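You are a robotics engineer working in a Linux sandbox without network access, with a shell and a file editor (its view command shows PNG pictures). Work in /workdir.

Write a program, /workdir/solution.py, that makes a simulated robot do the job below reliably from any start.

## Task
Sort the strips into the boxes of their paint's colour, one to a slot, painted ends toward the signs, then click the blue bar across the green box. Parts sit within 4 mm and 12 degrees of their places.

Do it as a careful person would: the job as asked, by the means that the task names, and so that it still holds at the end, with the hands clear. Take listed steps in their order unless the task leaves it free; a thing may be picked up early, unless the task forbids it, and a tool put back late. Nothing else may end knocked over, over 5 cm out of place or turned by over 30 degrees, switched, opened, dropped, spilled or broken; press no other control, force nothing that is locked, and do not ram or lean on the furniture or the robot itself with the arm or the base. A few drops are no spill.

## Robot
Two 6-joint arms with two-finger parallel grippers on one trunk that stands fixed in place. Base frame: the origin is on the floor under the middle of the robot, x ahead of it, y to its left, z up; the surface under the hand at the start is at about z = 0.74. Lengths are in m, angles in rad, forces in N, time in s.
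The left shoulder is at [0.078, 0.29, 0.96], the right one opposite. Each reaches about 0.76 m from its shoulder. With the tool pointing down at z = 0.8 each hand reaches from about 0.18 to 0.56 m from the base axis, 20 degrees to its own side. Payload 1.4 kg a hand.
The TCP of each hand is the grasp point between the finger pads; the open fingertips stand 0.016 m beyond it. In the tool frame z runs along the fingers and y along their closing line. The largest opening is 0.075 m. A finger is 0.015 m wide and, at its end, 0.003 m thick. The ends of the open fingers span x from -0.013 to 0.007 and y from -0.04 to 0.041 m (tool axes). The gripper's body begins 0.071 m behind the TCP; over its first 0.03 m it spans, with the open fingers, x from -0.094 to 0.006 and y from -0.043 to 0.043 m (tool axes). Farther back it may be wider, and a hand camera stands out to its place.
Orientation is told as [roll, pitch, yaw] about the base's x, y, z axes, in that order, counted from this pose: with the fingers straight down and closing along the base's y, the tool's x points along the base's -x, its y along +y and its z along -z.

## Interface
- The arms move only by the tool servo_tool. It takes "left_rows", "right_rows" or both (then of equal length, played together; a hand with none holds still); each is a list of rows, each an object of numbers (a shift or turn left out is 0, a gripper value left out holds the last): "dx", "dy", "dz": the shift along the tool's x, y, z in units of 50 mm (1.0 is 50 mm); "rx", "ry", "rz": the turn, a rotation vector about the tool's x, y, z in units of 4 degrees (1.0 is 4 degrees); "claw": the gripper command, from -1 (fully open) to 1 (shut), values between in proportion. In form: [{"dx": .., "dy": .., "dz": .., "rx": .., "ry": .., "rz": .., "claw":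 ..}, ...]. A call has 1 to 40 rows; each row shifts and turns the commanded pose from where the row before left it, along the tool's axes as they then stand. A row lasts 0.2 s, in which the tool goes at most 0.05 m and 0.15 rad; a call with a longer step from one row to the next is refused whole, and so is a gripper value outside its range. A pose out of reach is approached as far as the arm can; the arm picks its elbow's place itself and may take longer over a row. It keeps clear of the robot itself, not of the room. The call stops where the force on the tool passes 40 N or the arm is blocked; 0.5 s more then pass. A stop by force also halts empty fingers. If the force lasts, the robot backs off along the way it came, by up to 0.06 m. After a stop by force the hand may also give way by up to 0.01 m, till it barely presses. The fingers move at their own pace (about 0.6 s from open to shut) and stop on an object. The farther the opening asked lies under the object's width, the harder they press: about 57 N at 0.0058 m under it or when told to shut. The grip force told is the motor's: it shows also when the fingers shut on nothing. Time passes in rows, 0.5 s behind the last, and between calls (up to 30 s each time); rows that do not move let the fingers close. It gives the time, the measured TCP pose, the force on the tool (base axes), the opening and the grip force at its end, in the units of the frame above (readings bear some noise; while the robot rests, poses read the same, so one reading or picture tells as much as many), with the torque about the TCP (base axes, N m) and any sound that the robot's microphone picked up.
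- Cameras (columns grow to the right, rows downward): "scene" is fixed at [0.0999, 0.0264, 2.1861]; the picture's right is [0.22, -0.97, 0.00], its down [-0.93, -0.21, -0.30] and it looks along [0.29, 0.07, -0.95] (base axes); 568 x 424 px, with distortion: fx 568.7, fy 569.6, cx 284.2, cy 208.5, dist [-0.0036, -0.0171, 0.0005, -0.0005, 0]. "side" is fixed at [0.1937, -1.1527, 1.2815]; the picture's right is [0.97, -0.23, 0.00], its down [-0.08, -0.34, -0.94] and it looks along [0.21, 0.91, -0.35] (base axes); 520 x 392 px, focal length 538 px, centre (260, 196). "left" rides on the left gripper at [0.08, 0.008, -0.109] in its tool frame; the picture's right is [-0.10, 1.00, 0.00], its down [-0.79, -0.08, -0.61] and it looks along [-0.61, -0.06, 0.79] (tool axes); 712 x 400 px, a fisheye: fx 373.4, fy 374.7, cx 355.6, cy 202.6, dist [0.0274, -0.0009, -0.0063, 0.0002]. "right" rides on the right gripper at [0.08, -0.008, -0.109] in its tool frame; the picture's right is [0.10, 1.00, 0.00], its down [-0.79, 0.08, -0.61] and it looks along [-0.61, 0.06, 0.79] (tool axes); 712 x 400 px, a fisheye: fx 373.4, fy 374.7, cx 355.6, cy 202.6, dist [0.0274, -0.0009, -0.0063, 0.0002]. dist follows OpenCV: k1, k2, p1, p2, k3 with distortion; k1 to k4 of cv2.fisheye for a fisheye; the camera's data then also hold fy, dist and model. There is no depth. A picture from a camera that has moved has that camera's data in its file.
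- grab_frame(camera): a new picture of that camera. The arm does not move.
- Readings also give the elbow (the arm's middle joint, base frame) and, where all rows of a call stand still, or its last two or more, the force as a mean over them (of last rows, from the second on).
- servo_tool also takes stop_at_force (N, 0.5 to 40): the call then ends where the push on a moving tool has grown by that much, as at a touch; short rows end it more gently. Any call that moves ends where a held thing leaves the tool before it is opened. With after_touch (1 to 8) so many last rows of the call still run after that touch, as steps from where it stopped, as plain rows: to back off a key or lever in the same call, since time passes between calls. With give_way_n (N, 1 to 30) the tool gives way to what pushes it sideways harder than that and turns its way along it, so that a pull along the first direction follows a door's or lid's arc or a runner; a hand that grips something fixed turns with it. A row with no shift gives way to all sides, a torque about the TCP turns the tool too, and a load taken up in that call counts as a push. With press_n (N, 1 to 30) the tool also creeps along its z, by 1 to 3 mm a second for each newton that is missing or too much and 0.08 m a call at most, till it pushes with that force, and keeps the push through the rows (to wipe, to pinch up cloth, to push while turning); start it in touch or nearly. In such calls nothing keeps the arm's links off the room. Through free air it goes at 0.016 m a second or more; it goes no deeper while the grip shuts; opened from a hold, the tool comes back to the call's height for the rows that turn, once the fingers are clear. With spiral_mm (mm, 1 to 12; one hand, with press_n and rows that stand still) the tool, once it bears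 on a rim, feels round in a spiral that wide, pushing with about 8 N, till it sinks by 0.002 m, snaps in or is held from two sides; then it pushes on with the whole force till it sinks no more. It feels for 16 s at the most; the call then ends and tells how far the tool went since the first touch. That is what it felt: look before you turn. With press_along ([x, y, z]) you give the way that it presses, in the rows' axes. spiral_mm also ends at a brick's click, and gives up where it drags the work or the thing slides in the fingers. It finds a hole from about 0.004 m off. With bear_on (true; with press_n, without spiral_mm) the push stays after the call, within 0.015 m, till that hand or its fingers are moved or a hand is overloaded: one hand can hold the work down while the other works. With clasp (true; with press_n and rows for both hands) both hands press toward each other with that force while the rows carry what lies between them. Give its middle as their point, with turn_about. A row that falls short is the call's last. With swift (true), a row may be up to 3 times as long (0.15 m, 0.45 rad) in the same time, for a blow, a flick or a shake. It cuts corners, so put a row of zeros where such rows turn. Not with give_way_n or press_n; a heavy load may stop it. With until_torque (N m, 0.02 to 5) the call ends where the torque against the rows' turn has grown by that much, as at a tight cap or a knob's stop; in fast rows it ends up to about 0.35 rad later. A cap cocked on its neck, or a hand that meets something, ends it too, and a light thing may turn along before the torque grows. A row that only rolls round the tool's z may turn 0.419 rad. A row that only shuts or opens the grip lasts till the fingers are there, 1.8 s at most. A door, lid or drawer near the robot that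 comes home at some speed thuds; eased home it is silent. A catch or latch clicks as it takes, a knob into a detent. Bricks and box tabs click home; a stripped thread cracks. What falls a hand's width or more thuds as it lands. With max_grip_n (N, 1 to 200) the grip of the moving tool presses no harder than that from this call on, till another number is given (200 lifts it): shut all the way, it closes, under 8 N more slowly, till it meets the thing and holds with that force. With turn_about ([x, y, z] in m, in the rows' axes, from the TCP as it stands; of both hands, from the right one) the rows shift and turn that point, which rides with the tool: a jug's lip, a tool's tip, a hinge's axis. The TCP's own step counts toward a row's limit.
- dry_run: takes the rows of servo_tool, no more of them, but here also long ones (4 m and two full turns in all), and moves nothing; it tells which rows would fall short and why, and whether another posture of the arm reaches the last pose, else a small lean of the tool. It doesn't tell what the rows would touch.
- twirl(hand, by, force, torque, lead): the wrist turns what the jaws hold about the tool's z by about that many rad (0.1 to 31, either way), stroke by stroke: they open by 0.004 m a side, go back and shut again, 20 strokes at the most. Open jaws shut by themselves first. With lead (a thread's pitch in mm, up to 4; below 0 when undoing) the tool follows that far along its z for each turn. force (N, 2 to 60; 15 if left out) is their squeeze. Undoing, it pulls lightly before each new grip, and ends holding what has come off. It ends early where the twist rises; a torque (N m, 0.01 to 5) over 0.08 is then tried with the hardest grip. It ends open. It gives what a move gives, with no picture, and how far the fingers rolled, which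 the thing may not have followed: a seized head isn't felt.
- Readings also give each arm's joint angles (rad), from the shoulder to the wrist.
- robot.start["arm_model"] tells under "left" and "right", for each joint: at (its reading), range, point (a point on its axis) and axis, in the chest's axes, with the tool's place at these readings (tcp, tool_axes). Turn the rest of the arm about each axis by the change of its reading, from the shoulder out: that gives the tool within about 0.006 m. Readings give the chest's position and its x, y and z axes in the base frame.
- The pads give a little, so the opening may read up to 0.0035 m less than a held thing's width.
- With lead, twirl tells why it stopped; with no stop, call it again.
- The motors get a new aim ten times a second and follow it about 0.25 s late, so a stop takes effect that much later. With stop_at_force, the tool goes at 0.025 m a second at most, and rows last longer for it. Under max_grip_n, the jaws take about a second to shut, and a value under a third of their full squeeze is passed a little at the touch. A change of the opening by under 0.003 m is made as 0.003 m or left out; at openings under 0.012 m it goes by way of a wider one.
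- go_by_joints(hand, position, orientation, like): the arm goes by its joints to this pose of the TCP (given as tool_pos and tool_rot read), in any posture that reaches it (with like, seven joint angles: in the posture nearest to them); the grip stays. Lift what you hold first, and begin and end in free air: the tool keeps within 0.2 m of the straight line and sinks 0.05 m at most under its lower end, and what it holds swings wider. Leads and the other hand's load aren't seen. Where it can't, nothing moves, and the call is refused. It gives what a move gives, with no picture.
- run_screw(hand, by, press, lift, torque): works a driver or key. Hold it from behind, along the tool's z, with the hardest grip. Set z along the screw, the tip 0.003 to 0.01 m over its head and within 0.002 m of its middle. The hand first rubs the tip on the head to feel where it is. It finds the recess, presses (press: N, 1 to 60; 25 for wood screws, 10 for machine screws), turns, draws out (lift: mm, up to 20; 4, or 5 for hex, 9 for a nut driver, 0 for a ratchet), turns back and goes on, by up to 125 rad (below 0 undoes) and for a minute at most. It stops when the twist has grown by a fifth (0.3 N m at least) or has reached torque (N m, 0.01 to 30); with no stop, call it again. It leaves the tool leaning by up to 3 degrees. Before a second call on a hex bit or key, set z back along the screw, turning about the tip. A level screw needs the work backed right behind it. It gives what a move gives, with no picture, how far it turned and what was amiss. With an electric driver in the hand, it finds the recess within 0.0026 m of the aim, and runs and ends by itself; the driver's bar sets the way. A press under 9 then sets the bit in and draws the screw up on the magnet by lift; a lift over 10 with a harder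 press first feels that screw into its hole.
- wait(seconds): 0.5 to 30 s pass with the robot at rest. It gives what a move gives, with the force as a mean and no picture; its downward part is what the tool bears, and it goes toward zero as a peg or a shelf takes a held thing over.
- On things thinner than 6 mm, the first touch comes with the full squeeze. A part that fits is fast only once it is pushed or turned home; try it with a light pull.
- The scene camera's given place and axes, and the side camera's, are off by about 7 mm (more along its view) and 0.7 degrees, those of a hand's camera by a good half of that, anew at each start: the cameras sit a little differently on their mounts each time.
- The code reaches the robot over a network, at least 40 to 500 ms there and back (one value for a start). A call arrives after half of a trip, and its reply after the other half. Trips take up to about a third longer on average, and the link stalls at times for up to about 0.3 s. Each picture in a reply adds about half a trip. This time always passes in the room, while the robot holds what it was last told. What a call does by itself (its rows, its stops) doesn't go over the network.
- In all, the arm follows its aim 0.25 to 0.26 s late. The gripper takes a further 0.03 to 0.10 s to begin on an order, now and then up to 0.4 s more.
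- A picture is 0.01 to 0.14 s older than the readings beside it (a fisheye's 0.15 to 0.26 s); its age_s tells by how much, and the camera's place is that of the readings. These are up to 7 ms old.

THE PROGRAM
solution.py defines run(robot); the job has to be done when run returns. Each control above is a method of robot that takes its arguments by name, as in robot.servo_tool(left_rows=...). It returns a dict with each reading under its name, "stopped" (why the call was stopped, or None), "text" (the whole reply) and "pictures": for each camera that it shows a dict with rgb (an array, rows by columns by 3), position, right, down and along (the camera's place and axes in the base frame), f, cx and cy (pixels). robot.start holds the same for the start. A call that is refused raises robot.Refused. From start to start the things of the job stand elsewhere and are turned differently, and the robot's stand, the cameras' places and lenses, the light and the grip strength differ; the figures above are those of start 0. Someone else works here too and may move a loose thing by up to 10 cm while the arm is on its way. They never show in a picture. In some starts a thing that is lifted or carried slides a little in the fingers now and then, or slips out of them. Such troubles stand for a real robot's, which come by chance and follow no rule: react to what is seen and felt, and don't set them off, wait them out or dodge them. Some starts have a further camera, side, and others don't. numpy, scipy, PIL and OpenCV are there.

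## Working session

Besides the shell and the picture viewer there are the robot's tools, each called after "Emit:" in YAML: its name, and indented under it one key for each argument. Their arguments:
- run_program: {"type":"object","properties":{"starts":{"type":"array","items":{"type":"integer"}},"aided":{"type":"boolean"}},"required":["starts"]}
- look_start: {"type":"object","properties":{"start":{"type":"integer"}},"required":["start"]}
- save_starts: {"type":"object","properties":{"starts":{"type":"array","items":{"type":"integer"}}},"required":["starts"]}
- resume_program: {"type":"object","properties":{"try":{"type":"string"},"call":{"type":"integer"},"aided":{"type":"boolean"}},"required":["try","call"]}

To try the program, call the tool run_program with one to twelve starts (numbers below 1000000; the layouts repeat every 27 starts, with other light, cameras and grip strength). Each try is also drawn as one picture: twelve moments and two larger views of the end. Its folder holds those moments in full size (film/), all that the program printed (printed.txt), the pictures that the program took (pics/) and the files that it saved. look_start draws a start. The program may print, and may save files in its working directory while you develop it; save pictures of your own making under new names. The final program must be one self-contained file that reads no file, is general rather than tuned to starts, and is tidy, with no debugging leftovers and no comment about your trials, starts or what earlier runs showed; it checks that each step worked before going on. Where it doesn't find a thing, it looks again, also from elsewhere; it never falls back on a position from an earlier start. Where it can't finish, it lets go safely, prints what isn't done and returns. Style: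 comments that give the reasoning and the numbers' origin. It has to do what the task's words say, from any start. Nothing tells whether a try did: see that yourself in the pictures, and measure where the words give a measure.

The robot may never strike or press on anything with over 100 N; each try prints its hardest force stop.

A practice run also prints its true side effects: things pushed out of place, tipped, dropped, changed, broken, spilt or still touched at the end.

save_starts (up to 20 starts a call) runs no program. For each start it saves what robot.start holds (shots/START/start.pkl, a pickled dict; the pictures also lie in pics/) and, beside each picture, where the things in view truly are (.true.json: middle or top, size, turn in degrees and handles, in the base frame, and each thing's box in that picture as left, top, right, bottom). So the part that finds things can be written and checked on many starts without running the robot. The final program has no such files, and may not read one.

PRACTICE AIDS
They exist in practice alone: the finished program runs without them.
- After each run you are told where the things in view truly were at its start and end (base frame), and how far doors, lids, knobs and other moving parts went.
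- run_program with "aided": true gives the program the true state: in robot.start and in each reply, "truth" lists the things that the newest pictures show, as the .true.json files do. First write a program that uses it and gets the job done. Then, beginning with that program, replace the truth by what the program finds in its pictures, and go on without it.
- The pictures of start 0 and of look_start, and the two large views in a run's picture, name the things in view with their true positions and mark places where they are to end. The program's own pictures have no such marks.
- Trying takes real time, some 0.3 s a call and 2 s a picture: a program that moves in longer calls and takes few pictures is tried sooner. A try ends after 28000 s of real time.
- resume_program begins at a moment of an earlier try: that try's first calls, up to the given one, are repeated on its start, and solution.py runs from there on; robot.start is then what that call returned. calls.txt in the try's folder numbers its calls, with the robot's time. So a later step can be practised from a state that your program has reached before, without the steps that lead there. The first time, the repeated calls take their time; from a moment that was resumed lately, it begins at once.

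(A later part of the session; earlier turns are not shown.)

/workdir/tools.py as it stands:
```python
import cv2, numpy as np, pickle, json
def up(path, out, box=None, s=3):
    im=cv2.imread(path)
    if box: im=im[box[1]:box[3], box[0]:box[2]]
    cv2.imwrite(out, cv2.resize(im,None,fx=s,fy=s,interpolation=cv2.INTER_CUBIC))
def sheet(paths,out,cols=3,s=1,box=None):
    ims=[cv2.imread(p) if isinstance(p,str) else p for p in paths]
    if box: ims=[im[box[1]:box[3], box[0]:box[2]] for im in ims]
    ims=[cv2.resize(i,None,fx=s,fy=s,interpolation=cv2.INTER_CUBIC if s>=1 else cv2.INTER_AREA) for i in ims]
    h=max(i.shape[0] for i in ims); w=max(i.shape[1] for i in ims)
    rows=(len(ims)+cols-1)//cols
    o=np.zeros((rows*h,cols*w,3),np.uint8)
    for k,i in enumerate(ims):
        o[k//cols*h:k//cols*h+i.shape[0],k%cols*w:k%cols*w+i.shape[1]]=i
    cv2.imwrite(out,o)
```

```bash
cd /workdir; ls -R runs/003_start0; cut -c1-400 runs/003_start0/printed.txt; cat runs/003_start0/calls.txt | cut -c1-200
```

```text
runs/003_start0:
calls.txt
film
film.png
log.pkl
pics
printed.txt
solution.py

runs/003_start0/film:
00_0s.png
01_6s.png
02_6s.png
03_12s.png
04_12s.png
05_18s.png
06_18s.png
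07_24s.png
08_24s.png
09_30s.png
10_30s.png
11_31s.png

runs/003_start0/pics:
000_left.json
000_left.png
000_right.json
000_right.png
000_scene.json
000_scene.png
000_side.json
000_side.png
003_left.json
003_left.png
['Refused', 'start']
{'stopped': None, 'time': 0.0, 'left_tool_pos': [0.3018, 0.1437, 0.9847], 'left_tool_rot': [-0.008, -0.003, -0.011], 'left_force': [-0.1, 1.0, 0.1], 'left_moment': [-0.02, -0.01, -0.01], 'left_opening': 0.0751, 'left_grasp_force': 0.0, 'left_joint angles': [0.499, 0.197, 0.0, 1.59, 1.347, 1.564, 0.489], 'left_elbow': [0.123, 0.2658, 1.219], 'right_tool_pos': [0.2695, -0.0523, 0.984], 'right_tool_r
GO right [ 0.3  -0.35  0.98] [0, 0, 0] -> [0.2983, -0.3502, 0.9808] [-0.01, 0.004, -0.016] [-2.6, 0.4, -1.6] 0.0751 None [] t 2.8 1.56
time: 2.8
left_tool_pos: [0.3018, 0.1435, 0.9847]
left_tool_rot: [-0.008, -0.003, -0.011]
left_force: [-0.4, 0.0, 0.6]
left_moment: [0.01, -0.01, 0.0]
left_opening: 0.0751
left_grasp_force: 0.0
left_joint angles: [0.499, 0.197, 0.0, 1.59, 1.347, 1.564, 0.489]
left_elbow: [0.123, 0.2658, 1.219]
right_tool_pos: [0.2983, -0.3502, 0.9808]
right_tool_rot: [-0.01, 0.004, -0.016]
right_force: [-2.6, 0.4, -1.6]
right_moment: [-0.02, 0.02, -0.02]
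right_opening: 0.0751
right_grasp_force: 0.1
right_joint angles: [-0.173, 0.056, 0.0, 1.765, 1.321, 1.581, -0.157]
right_elbow: [0.094, -0.3062, 1.2239]
right joints allow a turn about the tool's z of: [2.269, -1.92]
chest position: [0.0, 0.0, 0.96]
chest axes: [[1.0, 0.0, 0.0], [0.0, 1.0, 0.0], [0.0, 0.0, 1.0]]
GO left [0.42 0.1  0.93] [0, 0, 0] -> [0.4214, 0.0987, 0.9308] [-0.01, -0.012, 0.011] [-3.6, 1.1, -0.6] 0.0751 None [] t 4.6 1.3
taken ['stopped', 'text', 'taken', 'truth', 'pictures']
GO left [0.44 0.06 0.87] [0, 0, 0] -> [0.4392, 0.0602, 0.8725] [-0.005, 0.0, -0.007] [-4.4, 3.6, -1.5] 0.0751 None [] t 6.1 1.02
GO left [0.44 0.06 0.82] [0, 0, 0] -> [0.4394, 0.0603, 0.822] [-0.004, 0.002, -0.006] [0.5, 0.3, 1.0] 0.0751 None [] t 7.3 1.17
GO left [0.44 0.06 0.82] [0, 0, 0] -> [0.4411, 0.0592, 0.8214] [-0.007, -0.004, -0.005] [-3.8, 1.9, -0.7] 0.0 None [] t 9.7 1.49
GO left [0.44 0.16 0.82] [0, 0, 0] -> [0.439, 0.16, 0.8182] [0.002, 0.009, 0.012] [2.2, -1.2, -1.0] 0.0191 None [] t 12.1 1.34
GO left [0.44 0.16 0.86] [0, 0, 0] -> [0.4398, 0.1602, 0.8572] [0.0, 0.005, 0.012] [0.9, 0.3, -2.1] 0.0745 None [] t 14.1 1.89
GO left [0.46 0.1  0.84] [0, 0, -1.57] -> [0.4574, 0.101, 0.8384] [-0.005, 0.002, -1.559] [-1.1, 0.9, -1.1] 0.0745 None [] t 17.9 2.72
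GO left [0.46 0.1  0.84] [0, 0, 0] -> [0.4578, 0.1008, 0.8379] [0.002, 0.01, -0.014] [3.5, -1.9, -0.9] 0.0745 None [] t 21.5 3.03
GO left [0.476 0.412 0.87 ] [0, 0, -0.314] -> [0.4758, 0.4136, 0.871] [0.009, -0.009, -0.298] [-0.2, -0.1, 0.5] 0.0745 None [] t 24.5 2.17
GO left [0.476 0.412 0.82 ] [0, 0, -0.314] -> [0.4743, 0.4131, 0.8226] [0.002, 0.002, -0.305] [0.3, 0.0, 1.7] 0.0745 None [] t 25.7 1.49
GO left [0.56 0.3  0.87] [0, -0.3, 0] -> [0.5581, 0.2993, 0.8711] [-0.007, -0.297, -0.012] [-6.2, -0.3, -0.3] 0.0745 None [] t 27.5 1.27
GO left [0.62 0.3  0.82] [0, -0.6, -0.6] -> [0.6169, 0.3014, 0.8211] [-0.01, -0.589, -0.581] [-4.7, -0.3, 1.5] 0.0745 None [] t 29.5 1.42
{'stopped': None, 'text': 'left hand would fall short: row 1 (row 1: the arm is stretched; short by 0.132 m and 0.0 rad; no clear posture reaches the last pose from here)', 'left hand would fall short': 'row 1 (row 1: the arm is stretched; short by 0.132 m and 0.0 rad; no clear posture reaches the last pose from here)', 'truth': [{'name': 'yellow-tipped strip', 'centre': [0.5, 0.486, 0.766], 'size
time: 30.6
left_tool_pos: [0.6172, 0.3012, 0.8212]
left_tool_rot: [-0.011, -0.592, -0.584]
left_force: [-3.3, -1.7, 0.8]
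left_mean force: [-4.22, -0.75, 0.32]
left_moment: [0.01, 0.03, 0.05]
left_opening: 0.0745
left_grasp_force: 0.0
left_joint angles: [-0.065, 0.946, 0.0, 1.127, 0.583, 1.218, -0.565]
left_elbow: [0.2928, 0.3149, 1.115]
right_tool_pos: [0.2991, -0.3499, 0.9809]
right_tool_rot: [-0.007, 0.0, -0.01]
right_force: [-0.4, 0.6, 0.0]
right_mean force: [-0.37, 0.22, -0.23]
right_moment: [-0.01, -0.03, -0.03]
right_opening: 0.0751
right_grasp_force: 0.0
right_joint angles: [-0.173, 0.058, 0.0, 1.763, 1.321, 1.578, -0.162]
right_elbow: [0.0951, -0.3061, 1.2239]
chest position: [0.0, 0.0, 0.96]
chest axes: [[1.0, 0.0, 0.0], [0.0, 1.0, 0.0], [0.0, 0.0, 1.0]]
1 2.8 s servo_tool
2 4.6 s servo_tool
3 4.7 s grab_frame
4 6.1 s servo_tool
5 7.3 s servo_tool
6 9.7 s servo_tool
7 12.1 s servo_tool
8 14.1 s servo_tool
9 17.9 s servo_tool
10 21.5 s servo_tool
11 24.5 s servo_tool
12 25.7 s servo_tool
13 27.5 s servo_tool
14 29.5 s servo_tool
15 29.6 s dry_run
16 30.6 s wait
```

```bash
cd /workdir; mkdir -p dev; cat > dev/base0.py <<'E'
import numpy as np, time, pickle, cv2
from scipy.spatial.transform import Rotation as Rot
np.set_printoptions(precision=4,suppress=True,linewidth=200)
R0=np.diag([-1.,1,-1])
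def rot(rpy): return Rot.from_euler('xyz',rpy).as_matrix()@R0
LOG=[]
class B:
    def __init__(s,robot):
        s.robot=robot;st=robot.start;s.r=st
        s.cmd={h:(np.array(st[h+'_tool_pos']),rot(st[h+'_tool_rot'])) for h in('left','right')}
        LOG.append(dict(tag='start',r=st))
    def go(s,h,p,rpy,claw=None,v=0.03,hold=1,**kw):
        p0,Ra=s.cmd[h];Rb=rot(rpy);p=np.array(p,float)
        rv=Rot.from_matrix(Ra.T@Rb).as_rotvec()
        n=int(max(1,np.ceil(np.linalg.norm(p-p0)/v),np.ceil(np.linalg.norm(rv)/0.12)))
        rows=[];R=Ra
        for i in range(n):
            d=R.T@(p-p0)/n/0.05;w=np.degrees(rv/n)/4
            r=dict(dx=d[0],dy=d[1],dz=d[2],rx=w[0],ry=w[1],rz=w[2])
            if claw is not None:r['claw']=claw
            rows.append({k:float(x) for k,x in r.items()});R=R@Rot.from_rotvec(rv/n).as_matrix()
        rows+=[{'dx':0.}]*hold
        r=s.robot.servo_tool(**{h+'_rows':rows},**kw)
        s.cmd[h]=(p,Rb);s.r=r
        print('GO',h,p,np.array(rpy),'->',r[h+'_tool_pos'],r[h+'_tool_rot'],r[h+'_force'],r[h+'_opening'],r['stopped'],'t',r['time'])
        return r
    def grab(s,c,tag=''):
        r=s.robot.grab_frame(camera=c)
        LOG.append(dict(tag=tag,cam=c,pic=r['pictures'][c],r={k:v for k,v in s.r.items() if k!='pictures'},truth=r.get('truth')))
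        return r
    def save(s): pickle.dump(LOG,open('log.pkl','wb'))
E
cat dev/base0.py > solution.py; cat >> solution.py <<'E'
def run(robot):
    b=B(robot);go=b.go
    go('right',[0.3,-0.35,0.98],[0,0,0])
    def L(p,rpy,claw=None,h='left'):
        go(h,p,rpy,claw=claw,hold=4 if claw is not None else 1);b.grab(h)
    L([0.42,0.10,0.93],[0,0,0])
    L([0.42,0.04,0.90],[0,0.3,0])
    L([0.44,0.04,0.85],[0,0.3,0])
    L([0.44,0.04,0.82],[0,0,0])
    L([0.44,0.04,0.82],[0,0,0],1)
    L([0.44,0.04,0.82],[0,0,0],0.5)
    L([0.38,0.04,0.81],[0,0,0],-1)
    L([0.38,0.17,0.81],[0,0,0])
    L([0.44,0.17,0.82],[0,0,0])
    L([0.46,0.12,0.83],[0,0,-1.57])
    L([0.46,0.20,0.81],[0,0,-1.57])
    L([0.46,0.06,0.81],[0,0,-1.57])
    L([0.42,0.10,0.81],[0,0,-0.8])
    L([0.42,0.10,0.86],[0,0,0.8])
    L([0.476,0.412,0.87],[0,0,-0.314])
    L([0.476,0.412,0.81],[0,0,-0.314])
    L([0.41,0.43,0.80],[0,0,-0.314])
    L([0.476,0.412,0.81],[0,0,-0.314],0.5)
    L([0.476,0.412,0.82],[0,0,1.1],-1)
    L([0.476,0.35,0.81],[0,0,1.1],-1)
    L([0.56,0.30,0.87],[0,-0.3,0])
    L([0.62,0.30,0.82],[0,-0.3,0.6])
    L([0.60,0.26,0.80],[0,-0.3,0.6])
    L([0.60,0.34,0.80],[0,-0.3,-0.6])
    go('left',[0.35,0.4,0.95],[0,0,0])
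    b.grab('scene');b.grab('side')
    L([0.42,-0.05,0.93],[0,0,0],h='right')
    L([0.42,-0.0,0.83],[0,0,0],h='right')
    L([0.40,-0.11,0.82],[0,0,0],h='right')
    L([0.44,0.0,0.82],[0,0,1.57],h='right')
    L([0.44,-0.1,0.81],[0,0,1.57],h='right')
    L([0.38,-0.28,0.83],[0,0,-0.1],h='right')
    b.save()
E
```

```text
(no output)
```

Emit:
run_program:
  starts: [0]
  aided: true

```text
start 0: the program ran to its end; ended at 74 s after 64 calls; force stops 0; side effects: none; picture: runs/004_start0/film.png
truly, at the start (base frame, m): yellow-tipped strip middle [0.5, 0.486, 0.766], turned -108.0 degrees; green-tipped strip middle [0.493, 0.465, 0.766], turned -108.0 degrees; green-tipped strip middle [0.487, 0.444, 0.766], turned 72.0 degrees; yellow-tipped strip middle [0.48, 0.423, 0.766], turned -108.0 degrees; green-tipped strip middle [0.473, 0.402, 0.766], turned -108.0 degrees; yellow-tipped strip middle [0.466, 0.381, 0.766], turned 72.0 degrees; yellow-tipped strip middle [0.46, 0.36, 0.766], turned -108.0 degrees; green-tipped strip middle [0.453, 0.339, 0.766], turned -108.0 degrees; green-tipped strip middle [0.389, -0.206, 0.766], turned -96.0 degrees; red-tipped strip middle [0.386, -0.228, 0.766], turned 84.0 degrees; green-tipped strip middle [0.384, -0.25, 0.766], turned -96.0 degrees; green-tipped strip middle [0.382, -0.271, 0.766], turned -96.0 degrees; red-tipped strip middle [0.38, -0.293, 0.766], turned -96.0 degrees; red-tipped strip middle [0.378, -0.315, 0.766], turned -96.0 degrees; green-tipped strip middle [0.376, -0.337, 0.766], turned 84.0 degrees; red-tipped strip middle [0.373, -0.359, 0.766], turned -96.0 degrees
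truly, at the end (base frame, m): yellow-tipped strip middle [0.5, 0.486, 0.766], turned -108.0 degrees; green-tipped strip middle [0.493, 0.465, 0.766], turned -108.0 degrees; green-tipped strip middle [0.487, 0.444, 0.766], turned 72.0 degrees; yellow-tipped strip middle [0.48, 0.423, 0.766], turned -108.0 degrees; green-tipped strip middle [0.473, 0.402, 0.766], turned -108.0 degrees; yellow-tipped strip middle [0.466, 0.381, 0.766], turned 72.0 degrees; yellow-tipped strip middle [0.46, 0.36, 0.766], turned -108.0 degrees; green-tipped strip middle [0.453, 0.339, 0.766], turned -108.0 degrees; green-tipped strip middle [0.389, -0.206, 0.766], turned -96.0 degrees; red-tipped strip middle [0.386, -0.228, 0.766], turned 84.0 degrees; green-tipped strip middle [0.384, -0.25, 0.766], turned -96.0 degrees; green-tipped strip middle [0.382, -0.271, 0.766], turned -96.0 degrees; red-tipped strip middle [0.38, -0.293, 0.766], turned -96.0 degrees; red-tipped strip middle [0.378, -0.315, 0.766], turned -96.0 degrees; green-tipped strip middle [0.376, -0.337, 0.766], turned 84.0 degrees; red-tipped strip middle [0.373, -0.359, 0.766], turned -96.0 degrees
5 None t 25.4
GO left [0.42 0.1  0.81] [ 0.   0.  -0.8] -> [0.435, 0.1424, 0.8287] [0.15, -0.136, -0.822] [3.8, -2.0, -0.7] 0.0745 None t 27.8
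GO left [0.42 0.1  0.86] [0.  0.  0.8] -> [0.429, 0.1412, 0.8773] [-0.154, -0.147, 0.798] [3.3, -1.1, -0.2] 0.0745 None t 31.5
GO left [0.476 0.412 0.87 ] [ 0.     0.    -0.314] -> [0.4795, 0.4541, 0.9008] [0.07, -0.206, -0.302] [-3.4, -0.7, 0.1] 0.0745 None t 34.6
GO left [0.476 0.412 0.81 ] [ 0.     0.    -0.314] -> [0.4891, 0.4528, 0.8425] [0.063, -0.195, -0.314] [-0.9, -0.7, 0.5] 0.0745 None t 36.0
GO left [0.41 0.43 0.8 ] [ 0.     0.    -0.314] -> [0.4264, 0.4698, 0.8154] [0.056, -0.185, -0.306] [3.2, 0.8, -1.4] 0.0745 None t 37.6
GO left [0.476 0.412 0.81 ] [ 0.     0.    -0.314] -> [0.492, 0.4526, 0.8422] [0.065, -0.206, -0.326] [-2.2, -0.3, 0.2] 0.0187 None t 39.7
GO left [0.476 0.412 0.82 ] [0.  0.  1.1] -> [0.4866, 0.4532, 0.8466] [-0.175, -0.084, 1.1] [0.1, -0.2, -1.5] 0.0745 None t 43.6
GO left [0.476 0.35  0.81 ] [0.  0.  1.1] -> [0.4899, 0.3893, 0.8381] [-0.183, -0.079, 1.1] [3.9, 0.3, 0.4] 0.0745 None t 45.8
GO left [0.56 0.3  0.87] [ 0.  -0.3  0. ] -> [0.5578, 0.3416, 0.9118] [-0.007, -0.489, 0.017] [-0.2, 0.1, -1.1] 0.0745 None t 48.7
GO left [0.62 0.3  0.82] [ 0.  -0.3  0.6] -> [0.6312, 0.3406, 0.879] [-0.143, -0.469, 0.642] [-4.5, 0.5, 1.0] 0.0745 None t 50.6
GO left [0.6  0.26 0.8 ] [ 0.  -0.3  0.6] -> [0.6121, 0.3004, 0.8526] [-0.129, -0.449, 0.637] [5.1, -0.2, -1.1] 0.0745 None t 52.0
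GO left [0.6  0.34 0.8 ] [ 0.  -0.3 -0.6] -> [0.6173, 0.3817, 0.8572] [0.136, -0.473, -0.635] [-4.8, -1.2, -0.9] 0.0745 None t 54.9
GO left [0.35 0.4  0.95] [0 0 0] -> [0.3412, 0.4427, 0.9498] [-0.004, -0.209, -0.007] [2.4, 1.4, -0.2] 0.0745 None t 57.8
GO right [ 0.42 -0.05  0.93] [0 0 0] -> [0.4222, -0.0471, 0.9327] [0.012, -0.009, 0.008] [-4.0, -3.1, -2.0] 0.0751 None t 61.1
GO right [ 0.42 -0.    0.83] [0 0 0] -> [0.4184, 0.0001, 0.833] [0.001, 0.007, 0.007] [-4.6, -3.8, 0.1] 0.0751 None t 62.8
GO right [ 0.4  -0.11  0.82] [0 0 0] -> [0.3977, -0.1101, 0.8193] [-0.004, 0.012, -0.012] [3.3, 0.7, -0.9] 0.0751 None t 64.6
GO right [0.44 0.   0.82] [0.   0.   1.57] -> [0.4408, 0.0027, 0.8216] [-0.004, -0.009, 1.558] [-4.2, -4.1, -0.4] 0.0751 None t 68.3
GO right [ 0.44 -0.1   0.81] [0.   0.   1.57] -> [0.4376, -0.1002, 0.8087] [0.016, 0.007, 1.56] [3.0, 1.6, -1.3] 0.0751 None t 70.1
GO right [ 0.38 -0.28  0.83] [ 0.   0.  -0.1] -> [0.3795, -0.2811, 0.8294] [-0.005, 0.013, -0.084] [2.7, 0.2, 0.0] 0.0751 None t 73.8
```

```bash
cd /workdir; d=$(ls -d runs/* | tail -1); cat $d/printed.txt; ls $d/pics/*.png
```

```text
GO right [ 0.3  -0.35  0.98] [0 0 0] -> [0.2983, -0.3502, 0.9808] [-0.01, 0.004, -0.016] [-2.6, 0.4, -1.6] 0.0751 None t 2.8
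GO left [0.42 0.1  0.93] [0 0 0] -> [0.4214, 0.0987, 0.9308] [-0.01, -0.012, 0.011] [-3.6, 1.1, -0.6] 0.0751 None t 4.6
GO left [0.42 0.04 0.9 ] [0.  0.3 0. ] -> [0.4372, 0.0743, 0.9163] [-0.039, 0.012, -0.009] [-2.9, 2.6, -2.3] 0.0751 None t 5.7
GO left [0.44 0.04 0.85] [0.  0.3 0. ] -> [0.4699, 0.0712, 0.8694] [-0.043, 0.0, 0.007] [-5.4, 1.6, -1.7] 0.0751 None t 7.0
GO left [0.44 0.04 0.82] [0 0 0] -> [0.4524, 0.0815, 0.8436] [-0.007, -0.188, -0.005] [2.7, -1.8, -0.4] 0.0751 None t 8.6
GO left [0.44 0.04 0.82] [0 0 0] -> [0.4531, 0.0813, 0.8426] [-0.004, -0.195, -0.005] [0.6, -0.5, 0.2] 0.0 None t 10.7
GO left [0.44 0.04 0.82] [0 0 0] -> [0.4526, 0.0822, 0.8425] [-0.004, -0.194, -0.005] [3.2, -2.1, -0.7] 0.0191 None t 12.6
GO left [0.38 0.04 0.81] [0 0 0] -> [0.396, 0.0809, 0.8206] [-0.002, -0.194, -0.007] [2.7, -1.7, -0.3] 0.0745 None t 14.8
GO left [0.38 0.17 0.81] [0 0 0] -> [0.3964, 0.2113, 0.82] [0.005, -0.197, 0.012] [2.7, -0.7, 0.0] 0.0745 None t 16.7
GO left [0.44 0.17 0.82] [0 0 0] -> [0.4561, 0.21, 0.8446] [-0.002, -0.218, 0.01] [-4.2, 0.4, -0.4] 0.0745 None t 18.2
GO left [0.46 0.12 0.83] [ 0.    0.   -1.57] -> [0.4711, 0.1602, 0.855] [0.199, -0.009, -1.555] [3.7, -1.2, 0.0] 0.0745 None t 22.0
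GO left [0.46 0.2  0.81] [ 0.    0.   -1.57] -> [0.4739, 0.2434, 0.835] [0.196, 0.007, -1.555] [2.6, -0.9, -0.8] 0.0745 None t 23.5
GO left [0.46 0.06 0.81] [ 0.    0.   -1.57] -> [0.4769, 0.0985, 0.8404] [0.213, -0.014, -1.579] [-2.2, 2.7, 0.3] 0.0745 None t 25.4
GO left [0.42 0.1  0.81] [ 0.   0.  -0.8] -> [0.435, 0.1424, 0.8287] [0.15, -0.136, -0.822] [3.8, -2.0, -0.7] 0.0745 None t 27.8
GO left [0.42 0.1  0.86] [0.  0.  0.8] -> [0.429, 0.1412, 0.8773] [-0.154, -0.147, 0.798] [3.3, -1.1, -0.2] 0.0745 None t 31.5
GO left [0.476 0.412 0.87 ] [ 0.     0.    -0.314] -> [0.4795, 0.4541, 0.9008] [0.07, -0.206, -0.302] [-3.4, -0.7, 0.1] 0.0745 None t 34.6
GO left [0.476 0.412 0.81 ] [ 0.     0.    -0.314] -> [0.4891, 0.4528, 0.8425] [0.063, -0.195, -0.314] [-0.9, -0.7, 0.5] 0.0745 None t 36.0
GO left [0.41 0.43 0.8 ] [ 0.     0.    -0.314] -> [0.4264, 0.4698, 0.8154] [0.056, -0.185, -0.306] [3.2, 0.8, -1.4] 0.0745 None t 37.6
GO left [0.476 0.412 0.81 ] [ 0.     0.    -0.314] -> [0.492, 0.4526, 0.8422] [0.065, -0.206, -0.326] [-2.2, -0.3, 0.2] 0.0187 None t 39.7
GO left [0.476 0.412 0.82 ] [0.  0.  1.1] -> [0.4866, 0.4532, 0.8466] [-0.175, -0.084, 1.1] [0.1, -0.2, -1.5] 0.0745 None t 43.6
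GO left [0.476 0.35  0.81 ] [0.  0.  1.1] -> [0.4899, 0.3893, 0.8381] [-0.183, -0.079, 1.1] [3.9, 0.3, 0.4] 0.0745 None t 45.8
GO left [0.56 0.3  0.87] [ 0.  -0.3  0. ] -> [0.5578, 0.3416, 0.9118] [-0.007, -0.489, 0.017] [-0.2, 0.1, -1.1] 0.0745 None t 48.7
GO left [0.62 0.3  0.82] [ 0.  -0.3  0.6] -> [0.6312, 0.3406, 0.879] [-0.143, -0.469, 0.642] [-4.5, 0.5, 1.0] 0.0745 None t 50.6
GO left [0.6  0.26 0.8 ] [ 0.  -0.3  0.6] -> [0.6121, 0.3004, 0.8526] [-0.129, -0.449, 0.637] [5.1, -0.2, -1.1] 0.0745 None t 52.0
GO left [0.6  0.34 0.8 ] [ 0.  -0.3 -0.6] -> [0.6173, 0.3817, 0.8572] [0.136, -0.473, -0.635] [-4.8, -1.2, -0.9] 0.0745 None t 54.9
GO left [0.35 0.4  0.95] [0 0 0] -> [0.3412, 0.4427, 0.9498] [-0.004, -0.209, -0.007] [2.4, 1.4, -0.2] 0.0745 None t 57.8
GO right [ 0.42 -0.05  0.93] [0 0 0] -> [0.4222, -0.0471, 0.9327] [0.012, -0.009, 0.008] [-4.0, -3.1, -2.0] 0.0751 None t 61.1
GO right [ 0.42 -0.    0.83] [0 0 0] -> [0.4184, 0.0001, 0.833] [0.001, 0.007, 0.007] [-4.6, -3.8, 0.1] 0.0751 None t 62.8
GO right [ 0.4  -0.11  0.82] [0 0 0] -> [0.3977, -0.1101, 0.8193] [-0.004, 0.012, -0.012] [3.3, 0.7, -0.9] 0.0751 None t 64.6
GO right [0.44 0.   0.82] [0.   0.   1.57] -> [0.4408, 0.0027, 0.8216] [-0.004, -0.009, 1.558] [-4.2, -4.1, -0.4] 0.0751 None t 68.3
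GO right [ 0.44 -0.1   0.81] [0.   0.   1.57] -> [0.4376, -0.1002, 0.8087] [0.016, 0.007, 1.56] [3.0, 1.6, -1.3] 0.0751 None t 70.1
GO right [ 0.38 -0.28  0.83] [ 0.   0.  -0.1] -> [0.3795, -0.2811, 0.8294] [-0.005, 0.013, -0.084] [2.7, 0.2, 0.0] 0.0751 None t 73.8
runs/004_start0/pics/000_left.png
runs/004_start0/pics/000_right.png
runs/004_start0/pics/000_scene.png
runs/004_start0/pics/000_side.png
runs/004_start0/pics/003_left.png
runs/004_start0/pics/006_left.png
runs/004_start0/pics/008_left.png
runs/004_start0/pics/010_left.png
runs/004_start0/pics/012_left.png
runs/004_start0/pics/015_left.png
runs/004_start0/pics/017_left.png
runs/004_start0/pics/020_left.png
runs/004_start0/pics/022_left.png
runs/004_start0/pics/025_left.png
runs/004_start0/pics/027_left.png
runs/004_start0/pics/029_left.png
runs/004_start0/pics/032_left.png
runs/004_start0/pics/034_left.png
runs/004_start0/pics/037_left.png
runs/004_start0/pics/039_left.png
runs/004_start0/pics/041_left.png
runs/004_start0/pics/044_left.png
runs/004_start0/pics/046_left.png
runs/004_start0/pics/049_left.png
runs/004_start0/pics/051_left.png
runs/004_start0/pics/053_left.png
runs/004_start0/pics/056_left.png
runs/004_start0/pics/058_left.png
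runs/004_start0/pics/061_scene.png
runs/004_start0/pics/062_side.png
runs/004_start0/pics/064_right.png
runs/004_start0/pics/066_right.png
runs/004_start0/pics/069_right.png
runs/004_start0/pics/071_right.png
runs/004_start0/pics/074_right.png
runs/004_start0/pics/076_right.png
```

```bash
cd /workdir; python3 -c "
from tools import *
L=pickle.load(open('runs/004_start0/log.pkl','rb'))
print(L[2]['r']['text']); print(L[3]['r']['text'])
ims=[l['pic']['rgb'][...,::-1] for l in L[1:]]
sheet(ims[0:6],'v/a.png',2,1.2)
sheet(ims[6:12],'v/b.png',2,1.2)
sheet(ims[14:20],'v/c.png',2,1.2)
sheet(ims[20:24]+ims[27:29],'v/d.png',2,1.2)
"
```

```text
time: 5.7
left_tool_pos: [0.4372, 0.0743, 0.9163]
left_tool_rot: [-0.039, 0.012, -0.009]
left_force: [-2.9, 2.6, -2.3]
left_moment: [-0.12, -0.29, -0.01]
left_opening: 0.0751
left_grasp_force: 0.0
left_joint angles: [0.478, 0.897, 0.0, 0.789, 1.449, 1.531, 0.471]
left_elbow: [0.261, 0.1959, 1.1251]
left hand out of reach, approached as far as the arm can: row 2 (row 2: joint 4 at its end (1 is at the shoulder); short by 0.023 m and 0.105 rad)
right_tool_pos: [0.2986, -0.3501, 0.9809]
right_tool_rot: [-0.009, 0.002, -0.012]
right_force: [-1.6, 0.4, -0.5]
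right_moment: [-0.06, 0.02, -0.03]
right_opening: 0.0751
right_grasp_force: 0.1
right_joint angles: [-0.173, 0.058, 0.0, 1.765, 1.321, 1.58, -0.161]
right_elbow: [0.094, -0.3062, 1.2239]
left joints allow a turn about the tool's z of: [0.175, -1.571]
chest position: [0.0, 0.0, 0.96]
chest axes: [[1.0, 0.0, 0.0], [0.0, 1.0, 0.0], [0.0, 0.0, 1.0]]
time: 7.0
left_tool_pos: [0.4699, 0.0712, 0.8694]
left_tool_rot: [-0.043, 0.0, 0.007]
left_force: [-5.4, 1.6, -1.7]
left_moment: [-0.19, -0.35, 0.04]
left_opening: 0.0751
left_grasp_force: 0.1
left_joint angles: [0.454, 1.075, 0.0, 0.641, 1.407, 1.531, 0.461]
left_elbow: [0.2869, 0.1888, 1.085]
right_tool_pos: [0.2987, -0.3501, 0.981]
right_tool_rot: [-0.009, 0.002, -0.012]
right_force: [-1.0, 0.8, -1.1]
right_moment: [-0.06, 0.03, 0.02]
right_opening: 0.0751
right_grasp_force: 0.0
right_joint angles: [-0.173, 0.058, 0.0, 1.765, 1.321, 1.58, -0.161]
right_elbow: [0.0948, -0.3061, 1.2241]
left joints allow a turn about the tool's z of: [0.349, -1.571]
chest position: [0.0, 0.0, 0.96]
chest axes: [[1.0, 0.0, 0.0], [0.0, 1.0, 0.0], [0.0, 0.0, 1.0]]
```

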